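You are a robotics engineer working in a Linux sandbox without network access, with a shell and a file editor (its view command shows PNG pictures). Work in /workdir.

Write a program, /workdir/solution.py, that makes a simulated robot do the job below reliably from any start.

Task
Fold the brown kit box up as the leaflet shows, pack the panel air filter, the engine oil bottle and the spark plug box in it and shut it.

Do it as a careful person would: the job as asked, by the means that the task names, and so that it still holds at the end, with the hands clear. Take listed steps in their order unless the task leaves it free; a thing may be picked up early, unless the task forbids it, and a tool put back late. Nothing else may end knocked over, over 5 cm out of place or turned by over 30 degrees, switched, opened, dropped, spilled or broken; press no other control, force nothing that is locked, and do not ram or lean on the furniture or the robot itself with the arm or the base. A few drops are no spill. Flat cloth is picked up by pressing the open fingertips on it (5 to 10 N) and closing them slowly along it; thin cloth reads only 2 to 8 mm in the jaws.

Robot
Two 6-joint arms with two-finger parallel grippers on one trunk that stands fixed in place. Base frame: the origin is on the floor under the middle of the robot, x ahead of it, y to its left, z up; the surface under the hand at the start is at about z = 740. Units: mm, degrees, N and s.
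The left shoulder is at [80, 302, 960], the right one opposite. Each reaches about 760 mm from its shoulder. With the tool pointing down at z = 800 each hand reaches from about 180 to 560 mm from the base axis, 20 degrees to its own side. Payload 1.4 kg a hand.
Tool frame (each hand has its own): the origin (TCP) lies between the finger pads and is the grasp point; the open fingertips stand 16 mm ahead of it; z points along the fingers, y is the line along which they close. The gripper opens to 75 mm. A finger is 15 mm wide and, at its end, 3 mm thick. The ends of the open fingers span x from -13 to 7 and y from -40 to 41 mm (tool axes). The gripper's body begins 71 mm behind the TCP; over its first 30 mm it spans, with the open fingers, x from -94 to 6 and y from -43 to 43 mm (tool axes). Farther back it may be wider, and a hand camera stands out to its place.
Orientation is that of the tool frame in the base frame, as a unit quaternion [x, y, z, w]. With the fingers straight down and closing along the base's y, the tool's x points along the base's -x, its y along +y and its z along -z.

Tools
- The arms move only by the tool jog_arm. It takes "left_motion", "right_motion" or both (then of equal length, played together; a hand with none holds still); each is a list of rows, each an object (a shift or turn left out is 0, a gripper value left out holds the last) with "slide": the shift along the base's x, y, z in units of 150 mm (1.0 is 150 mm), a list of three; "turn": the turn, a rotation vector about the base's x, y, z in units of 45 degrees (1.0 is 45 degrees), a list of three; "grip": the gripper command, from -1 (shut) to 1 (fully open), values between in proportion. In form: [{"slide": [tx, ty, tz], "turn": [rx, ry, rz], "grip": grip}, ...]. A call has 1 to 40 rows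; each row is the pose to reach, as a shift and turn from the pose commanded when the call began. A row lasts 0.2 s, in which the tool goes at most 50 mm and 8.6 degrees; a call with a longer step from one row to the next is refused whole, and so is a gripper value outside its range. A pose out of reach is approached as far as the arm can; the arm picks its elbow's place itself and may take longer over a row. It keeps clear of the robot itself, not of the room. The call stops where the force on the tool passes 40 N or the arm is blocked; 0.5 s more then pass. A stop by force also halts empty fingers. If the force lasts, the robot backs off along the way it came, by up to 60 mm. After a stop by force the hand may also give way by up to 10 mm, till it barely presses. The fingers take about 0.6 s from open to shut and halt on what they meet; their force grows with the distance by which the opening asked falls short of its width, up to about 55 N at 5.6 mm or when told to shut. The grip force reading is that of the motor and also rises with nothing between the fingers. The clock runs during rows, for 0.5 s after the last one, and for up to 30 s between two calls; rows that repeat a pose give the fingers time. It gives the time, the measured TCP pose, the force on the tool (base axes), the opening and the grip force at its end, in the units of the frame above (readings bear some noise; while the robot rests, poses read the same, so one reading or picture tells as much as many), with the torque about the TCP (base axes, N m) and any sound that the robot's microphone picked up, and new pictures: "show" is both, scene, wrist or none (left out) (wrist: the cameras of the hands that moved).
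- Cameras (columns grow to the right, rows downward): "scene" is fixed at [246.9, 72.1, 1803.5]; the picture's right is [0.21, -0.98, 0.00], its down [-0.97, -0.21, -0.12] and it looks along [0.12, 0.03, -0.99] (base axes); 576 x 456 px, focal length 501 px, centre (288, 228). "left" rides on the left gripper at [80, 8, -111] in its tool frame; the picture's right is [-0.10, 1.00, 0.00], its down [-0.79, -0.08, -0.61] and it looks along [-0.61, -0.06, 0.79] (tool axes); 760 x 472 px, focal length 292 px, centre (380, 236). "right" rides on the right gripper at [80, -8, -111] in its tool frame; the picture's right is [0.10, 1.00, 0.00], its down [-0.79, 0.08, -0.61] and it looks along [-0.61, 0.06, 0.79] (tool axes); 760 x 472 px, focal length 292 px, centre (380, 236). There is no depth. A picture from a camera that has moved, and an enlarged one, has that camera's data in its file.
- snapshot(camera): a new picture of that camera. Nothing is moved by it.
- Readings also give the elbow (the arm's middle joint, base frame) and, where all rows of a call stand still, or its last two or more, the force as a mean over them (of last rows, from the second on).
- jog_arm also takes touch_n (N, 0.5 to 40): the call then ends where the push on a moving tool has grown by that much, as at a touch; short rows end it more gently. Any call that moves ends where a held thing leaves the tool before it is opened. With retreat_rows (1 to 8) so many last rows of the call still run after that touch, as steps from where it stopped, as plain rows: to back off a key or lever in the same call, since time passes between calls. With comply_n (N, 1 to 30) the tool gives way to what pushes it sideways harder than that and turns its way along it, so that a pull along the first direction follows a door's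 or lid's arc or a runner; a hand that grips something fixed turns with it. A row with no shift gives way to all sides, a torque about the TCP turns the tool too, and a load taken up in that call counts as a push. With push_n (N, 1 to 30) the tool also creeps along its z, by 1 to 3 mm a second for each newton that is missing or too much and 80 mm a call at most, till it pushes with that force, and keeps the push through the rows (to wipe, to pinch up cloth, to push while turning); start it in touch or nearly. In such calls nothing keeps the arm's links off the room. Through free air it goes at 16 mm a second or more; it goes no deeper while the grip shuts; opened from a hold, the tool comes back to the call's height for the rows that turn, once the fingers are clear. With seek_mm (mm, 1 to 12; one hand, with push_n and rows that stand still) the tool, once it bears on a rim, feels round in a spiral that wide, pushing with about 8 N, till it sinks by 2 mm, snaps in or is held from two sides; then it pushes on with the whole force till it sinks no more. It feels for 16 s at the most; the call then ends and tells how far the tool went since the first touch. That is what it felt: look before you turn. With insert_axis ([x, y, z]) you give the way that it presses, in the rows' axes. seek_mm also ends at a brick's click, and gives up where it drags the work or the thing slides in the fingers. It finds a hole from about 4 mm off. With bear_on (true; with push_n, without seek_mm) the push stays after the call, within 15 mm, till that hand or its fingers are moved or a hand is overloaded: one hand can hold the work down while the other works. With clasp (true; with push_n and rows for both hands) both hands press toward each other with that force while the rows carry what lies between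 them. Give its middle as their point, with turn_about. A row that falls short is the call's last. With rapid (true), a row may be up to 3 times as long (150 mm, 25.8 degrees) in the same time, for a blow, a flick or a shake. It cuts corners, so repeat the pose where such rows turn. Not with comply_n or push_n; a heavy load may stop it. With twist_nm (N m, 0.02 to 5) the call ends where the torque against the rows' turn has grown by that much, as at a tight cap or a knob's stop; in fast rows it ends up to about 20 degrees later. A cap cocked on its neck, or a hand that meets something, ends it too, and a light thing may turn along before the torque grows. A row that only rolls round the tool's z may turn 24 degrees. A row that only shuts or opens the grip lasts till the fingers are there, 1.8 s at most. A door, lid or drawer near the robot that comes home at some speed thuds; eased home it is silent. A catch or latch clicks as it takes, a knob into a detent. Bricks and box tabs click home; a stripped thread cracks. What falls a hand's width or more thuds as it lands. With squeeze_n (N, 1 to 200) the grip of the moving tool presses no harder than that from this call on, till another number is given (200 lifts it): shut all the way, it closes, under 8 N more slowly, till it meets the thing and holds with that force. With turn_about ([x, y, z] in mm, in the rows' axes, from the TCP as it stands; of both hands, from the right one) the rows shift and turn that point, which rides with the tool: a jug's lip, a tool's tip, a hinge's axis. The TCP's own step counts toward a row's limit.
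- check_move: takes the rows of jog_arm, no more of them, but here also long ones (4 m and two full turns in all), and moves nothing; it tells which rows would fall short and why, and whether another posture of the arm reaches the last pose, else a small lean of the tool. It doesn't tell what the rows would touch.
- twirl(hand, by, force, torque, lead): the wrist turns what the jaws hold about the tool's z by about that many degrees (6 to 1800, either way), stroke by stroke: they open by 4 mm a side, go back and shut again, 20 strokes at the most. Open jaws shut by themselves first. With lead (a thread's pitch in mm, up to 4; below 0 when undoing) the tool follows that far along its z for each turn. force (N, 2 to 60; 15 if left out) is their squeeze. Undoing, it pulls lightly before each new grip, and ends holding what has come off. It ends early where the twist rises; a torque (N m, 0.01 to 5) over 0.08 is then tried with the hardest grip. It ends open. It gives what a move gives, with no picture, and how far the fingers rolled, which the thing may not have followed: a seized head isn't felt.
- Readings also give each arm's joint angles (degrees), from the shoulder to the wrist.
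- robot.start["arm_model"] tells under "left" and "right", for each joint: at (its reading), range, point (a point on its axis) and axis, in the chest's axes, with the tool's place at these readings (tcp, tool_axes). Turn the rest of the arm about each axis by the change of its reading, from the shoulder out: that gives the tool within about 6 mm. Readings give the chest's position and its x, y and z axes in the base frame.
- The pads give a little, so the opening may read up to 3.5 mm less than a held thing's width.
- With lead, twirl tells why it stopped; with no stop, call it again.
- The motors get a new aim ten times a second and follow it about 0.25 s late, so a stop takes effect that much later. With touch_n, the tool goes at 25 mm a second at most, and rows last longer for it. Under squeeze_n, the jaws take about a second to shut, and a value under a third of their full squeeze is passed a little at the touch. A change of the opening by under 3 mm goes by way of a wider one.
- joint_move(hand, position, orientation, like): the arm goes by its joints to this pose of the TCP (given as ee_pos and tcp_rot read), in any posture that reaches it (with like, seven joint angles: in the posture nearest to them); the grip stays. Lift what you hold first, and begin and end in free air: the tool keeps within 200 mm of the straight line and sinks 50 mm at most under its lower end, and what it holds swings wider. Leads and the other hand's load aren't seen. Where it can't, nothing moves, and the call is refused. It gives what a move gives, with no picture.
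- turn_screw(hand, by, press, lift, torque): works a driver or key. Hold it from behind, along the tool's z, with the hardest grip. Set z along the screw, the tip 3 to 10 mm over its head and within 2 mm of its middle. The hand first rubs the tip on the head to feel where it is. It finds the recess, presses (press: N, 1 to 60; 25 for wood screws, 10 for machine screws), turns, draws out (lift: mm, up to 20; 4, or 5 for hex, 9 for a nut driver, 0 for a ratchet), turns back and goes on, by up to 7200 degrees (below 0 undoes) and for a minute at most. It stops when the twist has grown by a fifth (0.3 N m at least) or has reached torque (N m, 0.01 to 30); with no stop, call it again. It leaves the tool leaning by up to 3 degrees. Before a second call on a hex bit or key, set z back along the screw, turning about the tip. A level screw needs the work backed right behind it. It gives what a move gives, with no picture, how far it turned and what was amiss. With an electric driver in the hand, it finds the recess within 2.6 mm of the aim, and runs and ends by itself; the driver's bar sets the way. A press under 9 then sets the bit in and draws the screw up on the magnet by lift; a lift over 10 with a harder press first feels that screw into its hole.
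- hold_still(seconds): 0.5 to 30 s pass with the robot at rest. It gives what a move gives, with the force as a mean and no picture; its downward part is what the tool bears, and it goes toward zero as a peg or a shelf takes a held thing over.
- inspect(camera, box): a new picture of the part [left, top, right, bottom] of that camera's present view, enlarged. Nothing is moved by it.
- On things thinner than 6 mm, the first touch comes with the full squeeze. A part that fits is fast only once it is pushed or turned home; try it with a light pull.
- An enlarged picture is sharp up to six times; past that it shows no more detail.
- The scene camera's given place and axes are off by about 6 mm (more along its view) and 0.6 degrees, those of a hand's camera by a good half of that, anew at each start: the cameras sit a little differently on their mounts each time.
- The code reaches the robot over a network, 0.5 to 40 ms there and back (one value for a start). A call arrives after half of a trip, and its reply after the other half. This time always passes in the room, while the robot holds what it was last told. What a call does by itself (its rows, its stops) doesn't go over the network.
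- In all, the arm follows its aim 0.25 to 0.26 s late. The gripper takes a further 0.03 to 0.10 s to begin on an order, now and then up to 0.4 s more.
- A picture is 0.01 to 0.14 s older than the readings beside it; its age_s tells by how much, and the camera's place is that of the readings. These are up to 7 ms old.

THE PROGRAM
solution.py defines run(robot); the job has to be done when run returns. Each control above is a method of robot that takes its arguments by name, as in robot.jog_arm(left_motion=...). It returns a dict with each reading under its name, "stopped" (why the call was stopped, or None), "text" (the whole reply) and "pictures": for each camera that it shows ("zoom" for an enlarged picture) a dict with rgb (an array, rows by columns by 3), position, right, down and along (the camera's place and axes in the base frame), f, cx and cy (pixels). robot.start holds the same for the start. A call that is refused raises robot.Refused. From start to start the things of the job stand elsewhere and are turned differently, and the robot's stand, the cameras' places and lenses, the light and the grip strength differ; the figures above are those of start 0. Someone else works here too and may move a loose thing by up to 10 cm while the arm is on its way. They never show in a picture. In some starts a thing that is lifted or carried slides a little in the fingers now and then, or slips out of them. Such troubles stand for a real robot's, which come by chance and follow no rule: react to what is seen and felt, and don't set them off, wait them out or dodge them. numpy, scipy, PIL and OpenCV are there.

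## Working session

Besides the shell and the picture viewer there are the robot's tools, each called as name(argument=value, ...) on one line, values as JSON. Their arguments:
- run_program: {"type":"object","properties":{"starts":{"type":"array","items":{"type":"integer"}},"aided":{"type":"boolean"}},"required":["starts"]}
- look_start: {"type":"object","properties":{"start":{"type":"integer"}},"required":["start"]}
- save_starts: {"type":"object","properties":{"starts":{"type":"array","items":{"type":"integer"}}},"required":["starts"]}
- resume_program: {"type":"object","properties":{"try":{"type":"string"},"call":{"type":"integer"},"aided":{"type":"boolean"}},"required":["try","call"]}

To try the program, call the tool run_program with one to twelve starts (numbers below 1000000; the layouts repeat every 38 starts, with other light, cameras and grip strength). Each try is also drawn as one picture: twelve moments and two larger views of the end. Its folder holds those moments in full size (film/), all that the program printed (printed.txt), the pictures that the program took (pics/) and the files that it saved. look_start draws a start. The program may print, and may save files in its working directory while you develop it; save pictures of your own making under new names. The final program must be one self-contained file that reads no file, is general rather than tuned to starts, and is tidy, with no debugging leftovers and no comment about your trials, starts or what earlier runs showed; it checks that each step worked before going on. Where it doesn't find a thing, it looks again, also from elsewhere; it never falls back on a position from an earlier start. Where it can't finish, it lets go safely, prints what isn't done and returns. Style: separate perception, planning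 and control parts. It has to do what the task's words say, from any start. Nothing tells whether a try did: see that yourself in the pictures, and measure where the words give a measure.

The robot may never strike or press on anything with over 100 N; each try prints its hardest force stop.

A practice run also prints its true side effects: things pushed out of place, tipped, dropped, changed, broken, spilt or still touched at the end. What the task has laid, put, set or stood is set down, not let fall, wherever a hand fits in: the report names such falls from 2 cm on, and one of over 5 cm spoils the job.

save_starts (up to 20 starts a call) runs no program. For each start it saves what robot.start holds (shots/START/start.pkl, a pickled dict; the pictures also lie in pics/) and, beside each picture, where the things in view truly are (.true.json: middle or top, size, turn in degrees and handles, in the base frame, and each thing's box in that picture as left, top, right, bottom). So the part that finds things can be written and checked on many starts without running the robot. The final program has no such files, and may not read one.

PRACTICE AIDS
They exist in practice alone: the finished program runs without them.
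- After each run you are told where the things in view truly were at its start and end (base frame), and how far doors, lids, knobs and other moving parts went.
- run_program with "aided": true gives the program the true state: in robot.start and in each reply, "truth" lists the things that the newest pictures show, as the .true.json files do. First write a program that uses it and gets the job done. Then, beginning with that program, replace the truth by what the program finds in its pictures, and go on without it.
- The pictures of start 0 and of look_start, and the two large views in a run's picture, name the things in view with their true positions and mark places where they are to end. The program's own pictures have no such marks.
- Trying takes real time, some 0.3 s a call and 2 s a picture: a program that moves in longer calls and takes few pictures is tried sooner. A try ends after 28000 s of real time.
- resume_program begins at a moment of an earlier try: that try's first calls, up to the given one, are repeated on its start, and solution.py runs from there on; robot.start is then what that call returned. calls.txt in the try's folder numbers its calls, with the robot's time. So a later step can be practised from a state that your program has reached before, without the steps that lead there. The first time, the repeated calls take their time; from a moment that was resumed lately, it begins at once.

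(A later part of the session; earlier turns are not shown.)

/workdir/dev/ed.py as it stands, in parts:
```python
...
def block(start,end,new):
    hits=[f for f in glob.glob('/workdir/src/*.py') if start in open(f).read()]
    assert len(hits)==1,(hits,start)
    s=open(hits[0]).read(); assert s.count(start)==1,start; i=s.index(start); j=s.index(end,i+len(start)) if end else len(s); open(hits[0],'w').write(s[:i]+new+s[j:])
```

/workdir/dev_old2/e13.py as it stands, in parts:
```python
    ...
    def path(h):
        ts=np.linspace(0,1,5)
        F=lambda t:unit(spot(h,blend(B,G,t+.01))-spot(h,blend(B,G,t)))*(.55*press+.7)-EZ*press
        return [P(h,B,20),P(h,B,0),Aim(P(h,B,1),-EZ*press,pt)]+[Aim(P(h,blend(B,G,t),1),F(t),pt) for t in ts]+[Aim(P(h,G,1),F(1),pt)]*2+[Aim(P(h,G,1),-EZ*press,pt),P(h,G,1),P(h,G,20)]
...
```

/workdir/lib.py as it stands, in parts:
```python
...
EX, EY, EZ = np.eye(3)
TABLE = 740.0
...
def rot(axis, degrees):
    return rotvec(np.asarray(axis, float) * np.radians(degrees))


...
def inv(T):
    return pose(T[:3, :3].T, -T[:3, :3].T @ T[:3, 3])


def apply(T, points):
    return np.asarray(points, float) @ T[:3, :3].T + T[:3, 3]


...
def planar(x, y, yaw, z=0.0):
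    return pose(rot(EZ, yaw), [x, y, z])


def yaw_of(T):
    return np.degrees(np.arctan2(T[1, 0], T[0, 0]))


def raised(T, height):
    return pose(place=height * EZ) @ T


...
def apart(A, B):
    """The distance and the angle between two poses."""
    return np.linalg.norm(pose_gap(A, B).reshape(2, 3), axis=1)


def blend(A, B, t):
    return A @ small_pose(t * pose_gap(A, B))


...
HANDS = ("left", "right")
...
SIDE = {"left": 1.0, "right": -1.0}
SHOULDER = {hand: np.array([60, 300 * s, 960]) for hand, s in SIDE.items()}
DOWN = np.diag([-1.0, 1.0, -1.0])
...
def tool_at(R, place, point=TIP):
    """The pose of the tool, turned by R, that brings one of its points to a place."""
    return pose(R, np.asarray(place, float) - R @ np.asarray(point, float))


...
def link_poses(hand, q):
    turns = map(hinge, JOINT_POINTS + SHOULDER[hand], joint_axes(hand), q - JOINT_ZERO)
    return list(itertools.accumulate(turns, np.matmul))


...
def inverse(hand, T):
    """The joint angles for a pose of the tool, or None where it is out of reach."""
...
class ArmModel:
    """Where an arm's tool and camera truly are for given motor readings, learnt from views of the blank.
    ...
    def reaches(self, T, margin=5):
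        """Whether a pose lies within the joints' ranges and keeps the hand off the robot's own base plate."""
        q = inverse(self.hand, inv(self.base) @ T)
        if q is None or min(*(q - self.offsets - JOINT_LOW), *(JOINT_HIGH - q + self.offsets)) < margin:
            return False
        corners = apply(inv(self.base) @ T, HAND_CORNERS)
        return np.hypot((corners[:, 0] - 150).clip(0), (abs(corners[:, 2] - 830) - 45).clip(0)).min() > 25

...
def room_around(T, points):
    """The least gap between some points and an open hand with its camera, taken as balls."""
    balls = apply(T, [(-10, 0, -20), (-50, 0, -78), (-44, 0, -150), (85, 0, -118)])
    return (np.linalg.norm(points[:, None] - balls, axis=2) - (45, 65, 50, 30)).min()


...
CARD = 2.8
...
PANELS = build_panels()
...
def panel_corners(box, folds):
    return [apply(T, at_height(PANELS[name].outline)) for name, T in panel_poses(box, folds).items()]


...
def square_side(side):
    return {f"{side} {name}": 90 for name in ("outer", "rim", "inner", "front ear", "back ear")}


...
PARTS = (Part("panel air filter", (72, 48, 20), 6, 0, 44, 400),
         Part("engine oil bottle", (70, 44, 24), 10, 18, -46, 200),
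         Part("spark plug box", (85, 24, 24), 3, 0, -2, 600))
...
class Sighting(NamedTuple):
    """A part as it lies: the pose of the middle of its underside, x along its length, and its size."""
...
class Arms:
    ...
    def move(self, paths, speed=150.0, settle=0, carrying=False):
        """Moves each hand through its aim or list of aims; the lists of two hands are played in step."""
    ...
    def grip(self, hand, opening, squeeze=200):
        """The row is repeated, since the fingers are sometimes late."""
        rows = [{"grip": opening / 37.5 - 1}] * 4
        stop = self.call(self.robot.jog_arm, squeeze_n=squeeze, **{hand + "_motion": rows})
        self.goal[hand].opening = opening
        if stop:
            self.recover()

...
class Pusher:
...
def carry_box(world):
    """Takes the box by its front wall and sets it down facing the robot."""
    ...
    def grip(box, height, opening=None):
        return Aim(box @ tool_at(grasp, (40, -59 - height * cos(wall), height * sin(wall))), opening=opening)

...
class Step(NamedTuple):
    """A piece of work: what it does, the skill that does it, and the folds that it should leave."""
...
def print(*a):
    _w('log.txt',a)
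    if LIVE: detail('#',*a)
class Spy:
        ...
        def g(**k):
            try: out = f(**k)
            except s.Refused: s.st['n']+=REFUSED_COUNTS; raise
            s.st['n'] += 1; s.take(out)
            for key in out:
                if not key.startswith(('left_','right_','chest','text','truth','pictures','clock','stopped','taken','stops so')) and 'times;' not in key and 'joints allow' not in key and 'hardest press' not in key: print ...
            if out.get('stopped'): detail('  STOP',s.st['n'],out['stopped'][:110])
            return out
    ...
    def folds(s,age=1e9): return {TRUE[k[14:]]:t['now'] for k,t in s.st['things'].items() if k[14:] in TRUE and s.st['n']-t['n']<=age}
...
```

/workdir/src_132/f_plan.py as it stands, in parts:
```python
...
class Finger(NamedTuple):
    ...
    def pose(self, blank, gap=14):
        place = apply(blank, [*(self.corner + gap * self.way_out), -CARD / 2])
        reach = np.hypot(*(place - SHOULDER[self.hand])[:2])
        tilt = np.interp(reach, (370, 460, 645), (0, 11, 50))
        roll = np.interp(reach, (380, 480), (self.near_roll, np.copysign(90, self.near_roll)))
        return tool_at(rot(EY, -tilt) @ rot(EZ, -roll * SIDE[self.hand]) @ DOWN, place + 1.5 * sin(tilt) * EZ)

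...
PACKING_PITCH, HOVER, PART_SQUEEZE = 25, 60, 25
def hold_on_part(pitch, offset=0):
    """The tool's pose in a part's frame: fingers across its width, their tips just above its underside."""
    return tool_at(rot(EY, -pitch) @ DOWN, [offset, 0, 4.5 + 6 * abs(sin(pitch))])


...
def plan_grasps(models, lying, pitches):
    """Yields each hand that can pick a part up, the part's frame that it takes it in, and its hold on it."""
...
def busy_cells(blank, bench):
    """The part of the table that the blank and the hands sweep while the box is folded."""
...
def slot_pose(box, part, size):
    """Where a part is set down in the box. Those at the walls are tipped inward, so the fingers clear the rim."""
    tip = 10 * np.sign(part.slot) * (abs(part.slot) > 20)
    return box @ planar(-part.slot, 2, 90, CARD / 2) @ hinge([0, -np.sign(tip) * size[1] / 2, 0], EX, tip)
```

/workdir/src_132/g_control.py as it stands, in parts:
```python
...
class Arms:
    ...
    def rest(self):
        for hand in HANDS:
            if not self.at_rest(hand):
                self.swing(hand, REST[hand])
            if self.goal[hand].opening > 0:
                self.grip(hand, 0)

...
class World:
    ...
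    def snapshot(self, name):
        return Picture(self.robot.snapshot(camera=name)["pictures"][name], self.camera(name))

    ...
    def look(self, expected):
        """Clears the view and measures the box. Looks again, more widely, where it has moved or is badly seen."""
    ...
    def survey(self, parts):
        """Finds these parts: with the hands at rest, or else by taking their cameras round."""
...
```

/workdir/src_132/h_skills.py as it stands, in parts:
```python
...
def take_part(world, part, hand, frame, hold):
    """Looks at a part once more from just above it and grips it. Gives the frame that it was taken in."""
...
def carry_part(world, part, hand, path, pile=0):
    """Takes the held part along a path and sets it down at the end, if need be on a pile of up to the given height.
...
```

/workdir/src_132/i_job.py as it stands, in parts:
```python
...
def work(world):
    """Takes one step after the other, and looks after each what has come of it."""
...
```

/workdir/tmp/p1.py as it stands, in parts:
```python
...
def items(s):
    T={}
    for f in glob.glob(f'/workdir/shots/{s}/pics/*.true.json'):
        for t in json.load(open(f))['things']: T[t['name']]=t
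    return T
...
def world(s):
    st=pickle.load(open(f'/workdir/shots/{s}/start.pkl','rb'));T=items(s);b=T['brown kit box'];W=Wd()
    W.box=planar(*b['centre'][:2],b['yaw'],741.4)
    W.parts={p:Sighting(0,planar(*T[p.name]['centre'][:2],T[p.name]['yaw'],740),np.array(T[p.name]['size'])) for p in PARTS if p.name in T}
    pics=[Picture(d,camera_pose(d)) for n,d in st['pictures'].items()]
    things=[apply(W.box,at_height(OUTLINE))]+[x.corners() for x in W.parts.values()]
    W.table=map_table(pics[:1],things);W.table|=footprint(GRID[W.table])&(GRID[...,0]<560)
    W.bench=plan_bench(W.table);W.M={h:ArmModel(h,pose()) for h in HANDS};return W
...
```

View /workdir/tmp/mont.png

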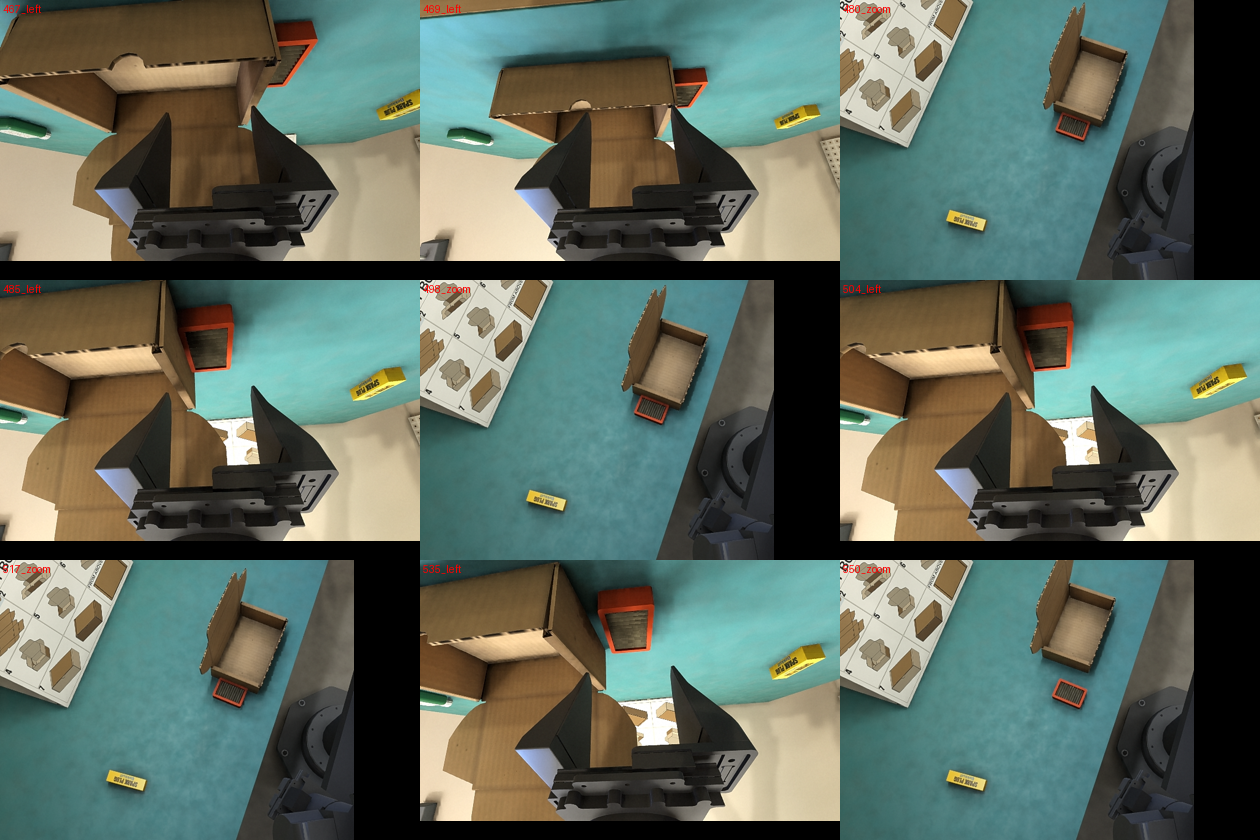

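```bash
cd /workdir && cat > solution.py <<'E'
def run(robot):
    for cam in ("scene", "left", "right"):
        r = robot.snapshot(camera=cam)
        for t in r.get("truth", []):
            if "filter" in str(t)[:60]:
                print(cam, str(t)[:330])
    print({k: robot.start[k] for k in ("left_ee_pos", "left_opening", "left_wrist_force")})
E
```

```text
(no output)
```

resume_program(try="132_start40794", call=386, aided=true)

```text
start 40794: the program ran to its end; ended at 545 s after 3 calls; force stops 2, the hardest at 42 N; side effects: kit filter is still touched; picture: runs/133_start40794/film.png
truly, at the start (base frame, mm): brown kit box middle [395.0, 50.0, 741.0], turned -103.0 degrees; panel air filter middle [624.0, 298.0, 750.0], turned 89.0 degrees; brown kit box inside top [399.0, 49.0, 743.0], turned -103.0 degrees; engine oil bottle middle [614.0, -149.0, 752.0], turned -11.0 degrees; spark plug box middle [498.0, 354.0, 752.0], turned 75.0 degrees; brown kit box right front ear middle [284.0, -43.0, 741.0], turned to -0.0 degrees (shut 90.0, open 0.0); brown kit box right outer wall middle [367.0, -69.0, 741.0], turned to -0.0 degrees (shut 90.0, open 0.0); brown kit box front wall middle [310.0, 70.0, 741.0], turned to 0.0 degrees (shut 90.0, open 0.0); brown kit box right wall top middle [360.0, -100.0, 741.0], turned to 0.0 degrees (shut 90.0, open 0.0); brown kit box right inner wall middle [353.0, -131.0, 741.0], turned to 0.0 degrees (shut 90.0, open 0.0); brown kit box right back ear middle [453.0, -82.0, 741.0], turned to 0.0 degrees (shut 90.0, open 0.0); brown kit box back wall middle [481.0, 30.0, 741.0], turned to -0.0 degrees (shut 90.0, open 0.0); brown kit box left front ear middle [337.0, 183.0, 741.0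], turned to -0.0 degrees (shut 90.0, open 0.0); brown kit box left outer wall middle [423.0, 170.0, 741.0], turned to -0.0 degrees (shut 90.0, open 0.0); brown kit box right lid wing middle [543.0, -90.0, 741.0], turned to 0.0 degrees (shut 90.0, open 0.0); brown kit box left wall top middle [431.0, 201.0, 741.0], turned to 0.0 degrees (shut 90.0, open 0.0)
truly, at the end (base frame, mm): brown kit box middle [388.0, -19.0, 741.0], turned -76.0 degrees; panel air filter middle [396.0, 175.0, 826.0], turned 1.0 degrees; brown kit box inside top [392.0, -18.0, 743.0], turned -76.0 degrees; engine oil bottle middle [566.0, -335.0, 752.0], turned -1.0 degrees; spark plug box middle [565.0, 409.0, 752.0], turned 6.0 degrees; brown kit box left lid wing middle [426.0, 97.0, 858.0], turned to 1.5 degrees (shut 90.0, open 0.0); brown kit box left wall top middle [367.0, 69.0, 800.0], turned to 87.2 degrees (shut 90.0, open 0.0); brown kit box left outer wall middle [366.0, 72.0, 771.0], turned to 89.5 degrees (shut 90.0, open 0.0); brown kit box left inner wall middle [368.0, 65.0, 771.0], turned to 92.1 degrees (shut 90.0, open 0.0); brown kit box lid middle [451.0, -3.0, 857.0], turned to 0.6 degrees (shut 90.0, open 0.0); brown kit box back wall middle [447.0, -4.0, 771.0], turned to 86.9 degrees (shut 90.0, open 0.0); brown kit box tuck flap middle [455.0, -2.0, 939.0], turned to -0.9 degrees (shut 90.0, open 0.0); brown kit box front wall middle [329.0, -33.0, 770.0], turned to 85.8 degrees (shut 90.0, open 0.0); brown kit box right wall top middle [410.0, -106.0, 799.0], turned to 92.8 degrees (shut 90.0, open 0.0); brown kit box right inner wall middle [409.0, -102.0, 771.0], turned to 86.5 degrees (shut 90.0, open 0.0); brown kit box right back ear middle [443.0, -98.0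, 771.0], turned to 89.8 degrees (shut 90.0, open 0.0)
truly, parts that move: brown kit box right front ear turns from 90 (shut) to 0 (open) degrees: -0 at the start, -11.6 to 172 on the way, 89.8 at the end; brown kit box right outer wall turns from 90 (shut) to 0 (open) degrees: -0 at the start, -0.1 to 90.7 on the way, 89.5 at the end; brown kit box front wall turns from 90 (shut) to 0 (open) degrees: 0 at the start, 0 to 140.3 on the way, 85.8 at the end; brown kit box right wall top turns from 90 (shut) to 0 (open) degrees: 0 at the start, 0 to 95.8 on the way, 92.8 at the end; brown kit box right inner wall turns from 90 (shut) to 0 (open) degrees: 0 at the start, 0 to 110.8 on the way, 86.5 at the end; brown kit box right back ear turns from 90 (shut) to 0 (open) degrees: 0 at the start, -7 to 172 on the way, 89.8 at the end; brown kit box back wall turns from 90 (shut) to 0 (open) degrees: -0 at the start, -0 to 138.8 on the way, 86.9 at the end; brown kit box left front ear turns from 90 (shut) to 0 (open) degrees: -0 at the start, -11.6 to 172 on the way, 89.5 at the end
scene {'name': 'panel air filter', 'centre': [396.0, 175.0, 826.0], 'size': [72.0, 48.0, 20.0], 'yaw': 1.0, 'tilt': 0, 'foot_top_z': [816.0, 836.0]}
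left {'name': 'panel air filter', 'centre': [396.0, 175.0, 826.0], 'size': [72.0, 48.0, 20.0], 'yaw': 1.0, 'tilt': 0, 'foot_top_z': [816.0, 836.0]}
right {'name': 'panel air filter', 'centre': [396.0, 175.0, 826.0], 'size': [72.0, 48.0, 20.0], 'yaw': 1.0, 'tilt': 0, 'foot_top_z': [816.0, 836.0]}
{'left_ee_pos': [388.3, 177.1, 832.3], 'left_opening': 47.6, 'left_wrist_force': [1.1, 0.1, 0.0]}
```

```bash
cd /workdir && ./ed <<'E'
block('def plan_packing(world, sighting):','def busy_cells(blank, bench):','''def beside_box(box, hand):
    """The pose of a part, above the walls and well clear of the lid's wing, from which it is taken over the box."""
    return box @ planar(-270 * SIDE[hand], -8, 90, 72)


def plan_packing(world, sighting):
    """The grasp, at best by the hand on the part's side, that stays clear of the open box on the way; or None."""
    corners = np.vstack(panel_corners(world.box, world.folds))

    def worth(grasp):
        hand, frame, hold = grasp
        way = [blend(raised(frame, 20), beside_box(world.box, hand), t) @ hold for t in np.linspace(0, 1, 9)]
        return min(25, *(room_around(T, corners) for T in way)) + 20 * (SIDE[hand] * frame[1, 3] > 0)

    return max(plan_grasps(world.arms.model, sighting.pose, (PACKING_PITCH, 35)), key=worth, default=None)


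def packing_place(world):
    """Where the box is packed: at the bench, or so far aside that a hand gets at a part that has come to lie there."""
    for seen in world.parts.values():
        ahead, aside = (seen.pose - world.bench.facing)[:2, 3]
        if abs(ahead) < 130 and abs(aside) < 170:
            return pose(place=np.clip(aside - np.copysign(190, aside), -150, 150) * EY) @ world.bench.facing
    return world.bench.facing


''')
sub('''    slot, beside = slot_pose(world.box, part, seen.size), world.box @ planar(-170 * SIDE[hand], -8, 90)
    way = [raised(frame, height), raised(beside, 72), raised(slot @ planar(-6, 0, 0), 70), raised(slot, 45), slot]
''','''    slot, beside = slot_pose(world.box, part, seen.size), beside_box(world.box, hand)
    way = [raised(frame, height), beside, raised(slot @ planar(-6, 0, 0), 70), raised(slot, 45), slot]
''')
sub('''raised(beside @ planar(-30, 0, 0) @ hold, 110)''','''raised(beside @ planar(-30, -100 * SIDE[hand], 0) @ hold, 38)''')
sub('''def carry_box(world):
    """Takes the box by its front wall and sets it down facing the robot."""
    arms, start, goal, wall = world.arms, world.box, world.bench.facing, world.folds["front"]
''','''def carry_box(world, goal):
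    """Takes the box by its front wall and sets it down at a goal where it faces the robot."""
    arms, start, wall = world.arms, world.box, world.folds["front"]
''')
sub('''    packed = len(world.locked) == len(HANDS) and not world.parts
''','''    folded = len(world.locked) == len(HANDS)
    packed = folded and not world.parts
''')
sub('''    if (apart(world.box, world.bench.facing) > (18, 6)).any():
        return Step("turn the box to face the robot", carry_box, tries=6)
''','''    place = packing_place(world) if folded else world.bench.facing
    if (apart(world.box, place) > (18, 6)).any():
        return Step("turn the box to face the robot", carry_box, (place,), tries=9)
''')
sub('''pack_part, (part,), tries=6)''','''pack_part, (part,), tries=9)''')
sub('''park_part, (part,), tries=6)''','''park_part, (part,), tries=9)''')
E
./mk 'USE_TRUTH=False'; grep -n "def busy_cells" -B4 src/f_plan.py | head; cat > tmp/reachp.py <<'E'
import sys; sys.path.insert(0,'.')
from lib import *
import types
models={h:ArmModel(h,np.eye(4)) for h in HANDS}
for x in (404,425,455):
  for y in (-150,-100,-50,0,50,100,150):
    box=planar(x,y,-90,TABLE+CARD/2); out=[]
    for h in HANDS:
        ok=''
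        for p in (25,35):
            hold=hold_on_part(p); b=beside_box(box,h)
            ok+=''.join('.' if models[h].reaches(T@hold,1) else 'X' for T in [b,raised(b@planar(-30,-100*SIDE[h],0),38)]+[raised(slot_pose(box,pt,np.array(pt.size)),z) for pt in PARTS for z in (0,70)])+' '
        out.append(ok)
    grasp=rot(EX,4)@rot(EY,25)@rot(EZ,180)@DOWN
    out.append(''.join('.' if models['right'].reaches(box@tool_at(grasp,(40,-61,z)),1) else 'X' for z in (30,120)))
    print(x,y,out)
W=types.SimpleNamespace(box=planar(420,0,-90,TABLE+1.4),folds={**square_side('left'),**square_side('right'),'front':86,'back':87},arms=types.SimpleNamespace(model=models))
corners=np.vstack(panel_corners(W.box,W.folds))
for p in [(548,299,89),(540,178,84),(540,178,0),(540,185,45),(540,185,-45),(560,-330,0),(548,250,100),(548,250,60),(520,220,90)]:
    T=planar(*p,TABLE); g=plan_packing(W,Sighting(0,T,np.array([72,48,20])))
    print(p,[(h[0],round(yaw_of(f)),round(min(room_around(blend(raised(f,20),beside_box(W.box,h),t)@ho,corners) for t in np.linspace(0,1,9)))) for h,f,ho in plan_grasps(models,T,(25,35))],'->',g and round(yaw_of(g[1])))
E
python tmp/reachp.py
```

```text
197-            return pose(place=np.clip(aside - np.copysign(190, aside), -150, 150) * EY) @ world.bench.facing
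198-    return world.bench.facing
199-
200-
201:def busy_cells(blank, bench):
404 -150 ['...X.X.X ........ ', '........ ........ ', '..']
404 -100 ['........ ........ ', '........ ........ ', '..']
404 -50 ['........ ........ ', '........ ........ ', '..']
404 0 ['........ ........ ', '........ ........ ', '..']
404 50 ['........ ........ ', '........ ........ ', '..']
404 100 ['........ ........ ', '........ ........ ', '..']
404 150 ['........ ........ ', '...X.X.X ........ ', '..']
425 -150 ['..XXXXXX ........ ', '........ ........ ', '..']
425 -100 ['........ ........ ', '........ ........ ', '..']
425 -50 ['........ ........ ', '........ ........ ', '..']
425 0 ['........ ........ ', '........ ........ ', '..']
425 50 ['........ ........ ', '........ ........ ', '..']
425 100 ['........ ........ ', '........ ........ ', '..']
425 150 ['........ ........ ', '..XXXXXX ........ ', '..']
455 -150 ['..XXXXXX ...XXX.X ', '........ ........ ', '..']
455 -100 ['........ ........ ', '........ ........ ', '..']
455 -50 ['........ ........ ', '........ ........ ', '..']
455 0 ['........ ........ ', '........ ........ ', '..']
455 50 ['........ ........ ', '........ ........ ', '..']
455 100 ['........ ........ ', '........ ........ ', '..']
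455 150 ['........ ........ ', '..XXXXXX ...X.X.X ', '..']
(548, 299, 89) [('l', 89, 9), ('l', -91, 84), ('l', 89, 0), ('l', -91, 96)] -> -91
(540, 178, 84) [('l', 84, 10), ('l', -96, 1), ('l', -96, 15)] -> -96
(540, 178, 0) [('l', 0, 8), ('l', 0, -1)] -> 0
(540, 185, 45) [('l', 45, 14), ('l', 45, -8)] -> 45
(540, 185, -45) [('l', -45, 9), ('l', -45, 13)] -> -45
(560, -330, 0) [('r', 0, 93), ('r', 0, 99)] -> 0
(548, 250, 100) [('l', -80, 58), ('l', -80, 71)] -> -80
(548, 250, 60) [('l', 60, -25), ('l', 60, -18)] -> 60
(520, 220, 90) [('l', -90, 26), ('l', -90, 43)] -> -90
```

```bash
cd /workdir && sed -n 5,40p src/b_arm.py
```

```text
HANDS = ("left", "right")
CAMERAS = ("scene", *HANDS)
SIDE = {"left": 1.0, "right": -1.0}
SHOULDER = {hand: np.array([60, 300 * s, 960]) for hand, s in SIDE.items()}
DOWN = np.diag([-1.0, 1.0, -1.0])
TIP = (0, 0, 16)
JOINT_LOW = np.array([-148, -88, 25, -88, 2, -110.0])
JOINT_HIGH = np.array([173, 118, 175, 88, 178, 110.0])
JOINT_ZERO = np.array([0, 0, 90, 0, 90, 0.0])
JOINT_POINTS = np.array([[0, 0, 0], [20, 0, 0], [20, 0, 264], [265, 0, 324], [339, 0, 324], [374.3, 0, 324]])
LINK_MASSES = ((1, 1.5, (20, 0, 132)), (2, 1.0, (140, 0, 318)), (3, 0.47, (320, 0, 360)),
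               (4, 0.4, (342, 0, 326)), (5, 0.7, (420, 0, 320)))
MOTOR_GIVE = np.array([0.17, 0.15, 0.11, 3.4, 4.3, 4.8])  # degrees per N m, seen in the readings
LINK_GIVE = np.array([0.12, 0.03, 0.10, 0.35, 0.4, 0.45])  # degrees per N m, not seen in them
DEAD_BAND = np.array([0.08, 0.18, 0.16, 0.3, 0.33, 0.35])  # degrees by which friction holds a joint back
HAND_CORNERS = np.array([(x, y * s, z) for s in (1, -1) for x, y, z in (
    (6, 0, 16), (6, 45, -55), (-94, 45, -55), (-94, 45, -101), (6, 45, -101), (97, 22, -104), (97, 22, -134),
    (-10, 35, -190))], float)


def other(hand):
    return HANDS[hand == "left"]


def tool_at(R, place, point=TIP):
    """The pose of the tool, turned by R, that brings one of its points to a place."""
    return pose(R, np.asarray(place, float) - R @ np.asarray(point, float))


def joint_axes(hand):
    return np.array([-SIDE[hand] * EZ, EY, EY, EY, SIDE[hand] * EZ, -SIDE[hand] * EX])


def link_poses(hand, q):
    turns = map(hinge, JOINT_POINTS + SHOULDER[hand], joint_axes(hand), q - JOINT_ZERO)
    return list(itertools.accumulate(turns, np.matmul))
```

```bash
cd /workdir && cat > tmp/r2.py <<'E'
import sys; sys.path.insert(0,'.')
from lib import *
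m=ArmModel('left',np.eye(4))
box=planar(418.6,0,-90,TABLE+1.4); folds={**square_side('left'),**square_side('right'),'front':86,'back':88}
pts=[];names=[]
for n,c in zip(PANELS,panel_corners(box,folds)):
    for t in np.linspace(0,1,8): pts+=list(c+t*(np.roll(c,1,0)-c)); names+=[n]*len(c)
pts=np.array(pts)
for z in (60,30,0):
  T=raised(planar(533.6,181,84,TABLE)@hold_on_part(25),z)
  L=link_poses('left',inverse('left',inv(m.base)@T))
  P={'hand%s'%(p,):apply(T,p) for p in [(-10,0,-20),(-50,0,-78),(-44,0,-150),(85,0,-118),(20,0,-150)]}
  P|={'l3%s'%(p,):apply(m.base@L[3],SHOULDER['left']+p) for p in [(339,0,324),(339,0,390),(399,0,390),(265,0,324)]}
  for k,p in P.items():
    d=np.linalg.norm(pts-p,axis=1); print(z,k,p.round(),round(d.min()),names[d.argmin()])
E
python tmp/r2.py
```

```text
60 hand(-10, 0, -20) [533. 175. 844.] 68 left wing
60 hand(-50, 0, -78) [534. 187. 913.] 79 left wing
60 hand(-44, 0, -150) [530. 151. 976.] 91 tuck
60 hand(85, 0, -118) [520. 48. 893.] 42 tuck
60 hand(20, 0, -150) [524. 93. 949.] 43 tuck
60 l3(339, 0, 324) [530. 144. 991.] 90 tuck
60 l3(339, 0, 390) [592. 123. 984.] 121 tuck
60 l3(399, 0, 390) [586. 125. 925.] 108 left wing
60 l3(265, 0, 324) [537. 142. 1064.] 136 tuck
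30 hand(-10, 0, -20) [533. 175. 814.] 76 left wing
30 hand(-50, 0, -78) [534. 187. 883.] 76 left wing
30 hand(-44, 0, -150) [530. 151. 946.] 76 left wing
30 hand(85, 0, -118) [520. 48. 863.] 51 left wing
30 hand(20, 0, -150) [524. 93. 919.] 43 lid
30 l3(339, 0, 324) [530. 144. 961.] 82 tuck
30 l3(339, 0, 390) [592. 123. 954.] 117 tuck
30 l3(399, 0, 390) [586. 125. 895.] 103 left wing
30 l3(265, 0, 324) [537. 142. 1034.] 115 tuck
0 hand(-10, 0, -20) [533. 175. 784.] 89 left wing
0 hand(-50, 0, -78) [534. 187. 853.] 76 left wing
0 hand(-44, 0, -150) [530. 151. 916.] 57 left wing
0 hand(85, 0, -118) [520. 48. 833.] 52 left wing
0 hand(20, 0, -150) [524. 93. 889.] 43 left wing
0 l3(339, 0, 324) [530. 144. 931.] 63 left wing
0 l3(339, 0, 390) [592. 123. 924.] 113 left wing
0 l3(399, 0, 390) [586. 125. 865.] 105 left wing
0 l3(265, 0, 324) [537. 142. 1004.] 98 tuck
```

```bash
cd /workdir && ./ed <<'E'
sub('''(-44, 0, -150), (85, 0, -118)])
    return (np.linalg.norm(points[:, None] - balls, axis=2) - (45, 65, 50, 30)).min()''','''(0, 0, -140), (85, 0, -118)])
    return (np.linalg.norm(points[:, None] - balls, axis=2) - (45, 62, 55, 32)).min()''')
block('def plan_packing(world, sighting):','def busy_cells(blank, bench):','''def plan_packing(world, box, sighting):
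    """The grasp, at best by the hand on the part's side, that stays clear of the open box, and the room it leaves."""
    edges = np.vstack([corners + t * (np.roll(corners, 1, 0) - corners)
                       for corners in panel_corners(box, world.folds) for t in (0, 0.25, 0.5, 0.75)])
    plans = []
    for hand, frame, hold in plan_grasps(world.arms.model, sighting.pose, (PACKING_PITCH, 35)):
        way = [blend(raised(frame, 20), beside_box(box, hand), t) @ hold for t in np.linspace(0, 1, 9)]
        room = min(25, *(room_around(T, edges) for T in way))
        plans.append((room + 20 * (SIDE[hand] * frame[1, 3] > 0), (hand, frame, hold), room))
    return max(plans, key=lambda plan: plan[0], default=(0, None, np.inf))[1:]


def packing_place(world):
    """Where the folded box is to stand: at its bench, or aside if there it would be in the way to the next part."""
    place, seen = world.bench.facing, next(iter(world.parts.values()), None)
    if seen and plan_packing(world, place, seen)[1] < 0:
        return pose(place=-np.copysign(100, seen.pose[1, 3]) * EY) @ place
    return place


''')
sub('''    grasp = plan_packing(world, seen)
''','''    grasp, _ = plan_packing(world, world.box, seen)
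''')
sub('''    crosswise = apart(start, goal)[1] > 40
''','''    crosswise, level = apart(start, goal)[1] > 40, 48 if world.brought else 30  # the fingers stay above packed parts
''')
sub('''grip(start, 30)})''','''grip(start, level)})''')
sub('''    arms.move({"right": [grip(blend(start, goal, t), 31) for t in np.linspace(0, 1, 9)]}, speed=80, carrying=True)
''','''    way = [grip(blend(start, goal, t), level + 1) for t in np.linspace(0, 1, 9)]
    arms.move({"right": way}, speed=80, carrying=True)
''')
sub('''"turn the box to face the robot"''','''"set the box in its place, facing the robot"''')
E
./mk 'USE_TRUTH=False'; cat > tmp/reachp.py <<'E'
import sys; sys.path.insert(0,'.')
from lib import *
import types
models={h:ArmModel(h,np.eye(4)) for h in HANDS}
W=types.SimpleNamespace(box=planar(420,0,-90,TABLE+1.4),folds={**square_side('left'),**square_side('right'),'front':86,'back':87},arms=types.SimpleNamespace(model=models))
for p in [(548,299,89),(535,181,84),(540,178,0),(540,185,45),(540,185,-45),(560,-330,0),(548,250,100),(548,250,60),(520,220,90),(420,120,0),(420,140,0),(420,170,0),(400,200,60),(300,40,0),(320,140,10)]:
    g,r=plan_packing(W,W.box,Sighting(0,planar(*p,TABLE),np.array([72,48,20])))
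    g2,r2=plan_packing(W,pose(place=-100*EY)@W.box,Sighting(0,planar(*p,TABLE),np.array([72,48,20])))
    print(p,g and (g[0],round(yaw_of(g[1]))),np.round(r),'aside',np.round(r2))
E
python tmp/reachp.py; grep -n "RESUME" -A12 dev/harness.py | sed -n 1,60p
```

```text
122:RESUME=None
123-_run=run
124-_winit=World.__init__
125-def _wi(s,robot): Spy.W=s;_winit(s,robot)
126-World.__init__=_wi
127-def run(robot):
128-    t=time.time()
129-    try:
130:        if RESUME:
131:            which=RESUME
132:            if isinstance(RESUME,list):
133-                b=[t for t in robot.start['truth'] if t['name']=='brown kit box'][0]
134-                def gap(r):
135-                    import zlib
136-                    f=open(f'/workdir/runs/{r[0]}/ck.pkl','rb');n=-1
137-                    while n<r[1]: n,d=pickle.load(f)
138-                    t=pickle.loads(zlib.decompress(d))[0]['things']['brown kit box']
139-                    return np.abs(np.subtract(t['centre'],b['centre'])).sum()+abs(t['yaw']-b['yaw'])
140:                which=min(RESUME,key=gap);print('resume',which,round(gap(which),1))
141-            Spy.W=W=load(robot,*which)
142-            if type(robot).__name__=='Fake': robot.attach(W)
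143-            globals().get('main',work)(W)
144-        else: _run(Spy(robot))
145-    except Exception as e: print('EXC',*[f'{f.name}:{f.lineno}' for f in traceback.extract_tb(e.__traceback__)][-5:],repr(e)[:300])
146-    print('end call',Spy.W.robot.st['n'],f"clock {Spy.W.arms.reply.get('clock',0):.0f}",'real',round(time.time()-t))
147-    if LIVE and QUIET: robot.inspect(camera='scene',box=[0,0,20,20])
148-QUIET=True
149-_find=find_part
150-def find_part(picture,part,*a):
151-    r=_find(picture,part,*a)
152-    if LIVE:
```

```bash
cd /workdir && wc -l tmp/reachp.py; python tmp/reachp.py; echo rc $?; grep -n "def plan_packing" -A3 solution.py; grep -n "level" src/h_skills.py | tail -4
```

```text
9 tmp/reachp.py
rc 0
951:def plan_packing(world, box, sighting):
952-    """The grasp, at best by the hand on the part's side, that stays clear of the open box, and the room it leaves."""
953-    edges = np.vstack([corners + t * (np.roll(corners, 1, 0) - corners)
954-                       for corners in panel_corners(box, world.folds) for t in (0, 0.25, 0.5, 0.75)])
294:    arms.move({"right": grip(start, level)})
296:    way = [grip(blend(start, goal, t), level + 1) for t in np.linspace(0, 1, 9)]
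441:    """Presses twice on the rim's inner edge, which levels it and sends the tabs fully home."""
468:    """Sets the fingertips on the top edge of a sprung side wall, swings it upright and presses its rim level."""
```

```bash
cd /workdir && grep -n "def print" -A6 dev/harness.py; sed -i 's/^import types/import types\nfrom builtins import print/' tmp/reachp.py; python tmp/reachp.py
```

```text
17:def print(*a):
18-    _w('log.txt',a)
19-    if LIVE: detail('#',*a)
20-class Spy:
21-    def __init__(s, robot, state=None):
22-        s.r, s.start, s.Refused = robot, robot.start, robot.Refused
23-        s.st=state or dict(n=0,things={},G=None,said={});s.fresh=[];s.take(robot.start)
(548, 299, 89) ('left', -91) 25 aside 25
(535, 181, 84) ('left', -96) 18.0 aside 25
(540, 178, 0) ('left', 0) 0.0 aside 25
(540, 185, 45) ('left', 45) -35.0 aside 25
(540, 185, -45) ('left', -45) 15.0 aside 25
(560, -330, 0) ('right', 0) 25 aside 25
(548, 250, 100) ('left', -80) 25 aside 25
(548, 250, 60) ('left', 60) -22.0 aside 25
(520, 220, 90) ('left', -90) 25 aside 25
(420, 120, 0) ('left', 0) -15.0 aside 25
(420, 140, 0) ('left', 0) 4.0 aside 25
(420, 170, 0) ('left', 0) 25 aside 25
(400, 200, 60) ('left', 60) 25 aside 25
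(300, 40, 0) None inf aside inf
(320, 140, 10) None inf aside inf
```

```bash
cd /workdir && rm -f log.txt detail.txt; ./ed <<'E'
sub('''plan_packing(world, place, seen)[1] < 0''','''plan_packing(world, place, seen)[1] < 6''')
E
cat > tmp/stray.py <<'E'
_pp=plan_packing
def plan_packing(w,b,s):
    g,r=_pp(w,b,s); print('room',r); return g,r-16
def main(W):
    part=PARTS[0]; (hand,frame,hold),_=_pp(W,W.box,W.parts[part])
    frame=take_part(W,part,hand,frame,hold)
    spot=W.box@planar(-150,-5,90,-CARD/2)
    carry_part(W,part,hand,[raised(frame,36)@hold,beside_box(W.box,hand)@hold,raised(spot,36)@hold,spot@hold])
    W.brought.add(part); W.arms.rest()
    carry_box(W,pose(place=40*EY)@W.box); W.arms.rest()
    W.look({}); W.survey(list(W.parts))
    work(W)
E
./mk 'USE_TRUTH=False; RESUME=("130_start30100",344)' tmp/stray.py
```

```text
(no output)
```

resume_program(try="130_start30100", call=344, aided=true)

```text
start 30100: the program ran to its end; ended at 773 s after 227 calls; force stops 2, the hardest at 43 N; side effects: none; picture: runs/134_start30100/film.png
truly, at the start (base frame, mm): brown kit box middle [531.0, -28.0, 741.0], turned 101.0 degrees; panel air filter middle [554.0, 335.0, 750.0], turned -80.0 degrees; brown kit box inside top [527.0, -29.0, 743.0], turned 101.0 degrees; engine oil bottle middle [545.0, -376.0, 752.0], turned -52.0 degrees; spark plug box middle [684.0, 139.0, 752.0], turned 87.0 degrees; brown kit box tuck flap middle [279.0, -77.0, 741.0], turned to -0.0 degrees (shut 90.0, open 0.0); brown kit box left lid wing middle [378.0, -163.0, 741.0], turned to 0.0 degrees (shut 90.0, open 0.0); brown kit box lid middle [360.0, -61.0, 741.0], turned to -0.0 degrees (shut 90.0, open 0.0); brown kit box left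 back ear middle [468.0, -158.0, 741.0], turned to 0.0 degrees (shut 90.0, open 0.0); brown kit box back wall middle [445.0, -45.0, 741.0], turned to -0.0 degrees (shut 90.0, open 0.0); brown kit box right lid wing middle [339.0, 40.0, 741.0], turned to 0.0 degrees (shut 90.0, open 0.0); brown kit box left outer wall middle [554.0, -148.0, 741.0], turned to -0.0 degrees (shut 90.0, open 0.0); brown kit box right back ear middle [424.0, 70.0, 741.0], turned to 0.0 degrees (shut 90.0, open 0.0); brown kit box left wall top middle [561.0, -180.0, 741.0], turned to 0.0 degrees (shut 90.0, open 0.0); brown kit box left inner wall middle [567.0, -211.0, 741.0], turned to 0.0 degrees (shut 90.0, open 0.0); brown kit box right outer wall middle [508.0, 92.0, 741.0], turned to -0.0 degrees (shut 90.0, open 0.0)
truly, at the end (base frame, mm): brown kit box middle [439.0, -4.0, 741.0], turned -90.0 degrees; brown kit box inside top [443.0, -4.0, 743.0], turned -90.0 degrees; engine oil bottle middle [444.0, -53.0, 755.0], turned 4.0 degrees; spark plug box middle [439.0, -5.0, 755.0], turned -179.0 degrees; brown kit box right front ear middle [404.0, -95.0, 772.0], turned to 89.5 degrees (shut 90.0, open 0.0); brown kit box right wall top middle [439.0, -95.0, 799.0], turned to 92.6 degrees (shut 90.0, open 0.0); brown kit box left wall top middle [438.0, 86.0, 800.0], turned to 87.4 degrees (shut 90.0, open 0.0); brown kit box right outer wall middle [439.0, -98.0, 771.0], turned to 89.5 degrees (shut 90.0, open 0.0); brown kit box left outer wall middle [438.0, 89.0, 771.0], turned to 89.5 degrees (shut 90.0, open 0.0); brown kit box right inner wall middle [439.0, -91.0, 771.0], turned to 86.7 degrees (shut 90.0, open 0.0); brown kit box right lid wing middle [442.0, -87.0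, 776.0], turned to 88.9 degrees (shut 90.0, open 0.0); brown kit box left inner wall middle [438.0, 82.0, 771.0], turned to 91.9 degrees (shut 90.0, open 0.0); brown kit box left lid wing middle [441.0, 78.0, 776.0], turned to 88.9 degrees (shut 90.0, open 0.0)
truly, parts that move: brown kit box tuck flap turns from 90 (shut) to 0 (open) degrees: -0 at the start, -1.1 to 103.6 on the way, 85.4 at the end; brown kit box left lid wing turns from 90 (shut) to 0 (open) degrees: 0 at the start, -0.1 to 90.7 on the way, 88.9 at the end; brown kit box lid turns from 90 (shut) to 0 (open) degrees: -0 at the start, -25.7 to 93.8 on the way, 93.7 at the end; brown kit box left back ear turns from 90 (shut) to 0 (open) degrees: 0 at the start, -3.1 to 172 on the way, 89.5 at the end; brown kit box back wall turns from 90 (shut) to 0 (open) degrees: -0 at the start, -0 to 138.2 on the way, 88.6 at the end; brown kit box right lid wing turns from 90 (shut) to 0 (open) degrees: 0 at the start, 0 to 93.5 on the way, 88.9 at the end; brown kit box left outer wall turns from 90 (shut) to 0 (open) degrees: -0 at the start, -0 to 90.8 on the way, 89.5 at the end; brown kit box right back ear turns from 90 (shut) to 0 (open) degrees: 0 at the start, -5.6 to 171.2 on the way, 89.5 at the end
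```

```bash
cd /workdir && grep -v "^ true" runs/134_start30100/log.txt | cut -c1-100 | tr '\n' ';'; echo; grep -E "carry_box|take_part|^# [0-9]" runs/134_start30100/detail.txt | cut -c1-150 | sed -n 1,60p
```

```text
room 18.506782528816757;381 528s set the box in its place, facing the robot;room 18.511860958653806;393 543s pack the panel air filter;room 25;room 25;416 566s set the box in its place, facing the robot;room 25;428 581s pack the engine oil bottle;room 25;room inf;451 604s pack the spark plug box;room inf;room 16.112003421002342;468 625s set the box in its place, facing the robot;room 16.53593691916558;480 638s pack the spark plug box;room 25;504 664s set the box in its place, facing the robot;516 679s fold the wings in and lower the lid;545 729s tuck the flap in and shut the lid;570 769s None;end call 570 clock 769 real 366;
345 take_part SW 
346 take_part l[130 336 66]F[2 0 0]o74.5 
349 take_part l[130 340 5]F[0 1 -1]o74.5 
350 take_part l[130 340 4]F[1 0 0]o47.5 
360 carry_box SW r[-64 39 110]F[3 -3 0]o0.0 
361 carry_box r[-65 40 89]F[-1 1 -2]o60.5 
362 carry_box r[-62 40 48]F[1 0 -2]o60.5 
363 carry_box r[-62 40 47]F[2 -1 -1]o2.2 
364 carry_box r[-60 0 49]F[2 -2 -1]o2.2 y=37 air[422 156 750]0t0
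365 carry_box r[-62 40 48]F[0 0 0]o50.0 
366 carry_box r[-67 40 120]F[-2 1 2]o50.0 
# 381 528s set the box in its place, facing the robot
382 carry_box SW r[-64 39 110]F[1 -1 0]o0.0 
383 carry_box r[-65 39 89]F[1 0 -2]o60.0 
384 carry_box r[-62 41 47]F[0 -1 -1]o60.0 
385 carry_box r[-62 40 47]F[0 0 -1]o2.2 
386 carry_box r[-54 180 50]F[2 -1 0]o2.2 x=434 y=-102
387 carry_box r[-63 41 49]F[-1 0 1]o50.0 
388 carry_box r[-66 39 120]F[-1 0 2]o50.0 
# 393 543s pack the panel air filter
394 take_part SW l[-7 256 65]F[3 -2 -1]o0.0 
395 take_part l[-7 256 65]F[0 0 -1]o74.8 
398 take_part l[-12 259 5]F[1 0 -2]o74.8 
399 take_part l[-13 259 4]F[0 0 0]o47.5 
# 416 566s set the box in its place, facing the robot
417 carry_box SW r[-61 39 112]F[0 0 -1]o0.0 
418 carry_box r[-64 39 90]F[1 0 0]o60.5 
419 carry_box r[-61 39 48]F[0 0 -1]o60.5 
420 carry_box r[-61 39 47]F[0 0 -1]o2.5 x=432
421 carry_box r[-58 -60 49]F[3 -3 -1]o2.2 x=436 y=-5 air[442 38 754]0t1
422 carry_box r[-62 39 49]F[2 -2 0]o50.2 
423 carry_box r[-65 41 120]F[0 -1 2]o50.2 
# 428 581s pack the engine oil bottle
429 take_part SW 
430 take_part r[152 329 66]F[3 0 0]o74.8 
433 take_part r[148 332 7]F[-1 -1 -1]o74.8 
434 take_part r[148 332 5]F[1 0 -1]o43.5 
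# 451 604s pack the spark plug box
# 468 625s set the box in its place, facing the robot
469 carry_box SW r[-60 38 111]F[1 -1 -1]o0.0 
470 carry_box r[-61 39 88]F[2 0 -1]o59.5 
471 carry_box r[-61 39 48]F[0 1 -2]o59.5 
472 carry_box r[-61 39 47]F[1 -1 -1]o2.5 
473 carry_box r[-58 137 48]F[-2 2 -1]o2.2 y=-101 air[441 -58 753]1t0 oil[440 -145 755]1t0
474 carry_box r[-61 41 48]F[0 0 1]o50.0 lid=0
475 carry_box r[-61 41 120]F[0 1 2]o50.0 
# 480 638s pack the spark plug box
481 take_part SW l[120 277 67]F[5 -1 0]o0.0 
482 take_part l[117 278 64]F[0 0 0]o74.8 
485 take_part l[114 278 5]F[0 1 0]o53.8 
486 take_part l[114 278 4]F[1 0 -1]o23.5 
# 504 664s set the box in its place, facing the robot
505 carry_box SW r[-57 39 111]F[3 -1 0]o0.0 
506 carry_box r[-59 39 89]F[0 0 -1]o59.5 
507 carry_box r[-61 39 48]F[0 -1 -2]o59.5 
508 carry_box r[-60 38 47]F[1 -1 -1]o2.5 F=88 x=434
509 carry_box r[-56 -61 49]F[1 -2 -1]o2.2 x=438 y=-4 air[445 44 754]-3t1 oil[443 -53 756]3t1 plug[438 -4 756]-180t1
510 carry_box r[-58 40 48]F[-1 0 0]o50.2 
511 carry_box r[-58 41 120]F[0 -1 1]o50.2 
# 516 679s fold the wings in and lower the lid
```

```bash
cd /workdir && cp -r src src_134 && ./mk 'USE_TRUTH=False'
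```

```text
(no output)
```

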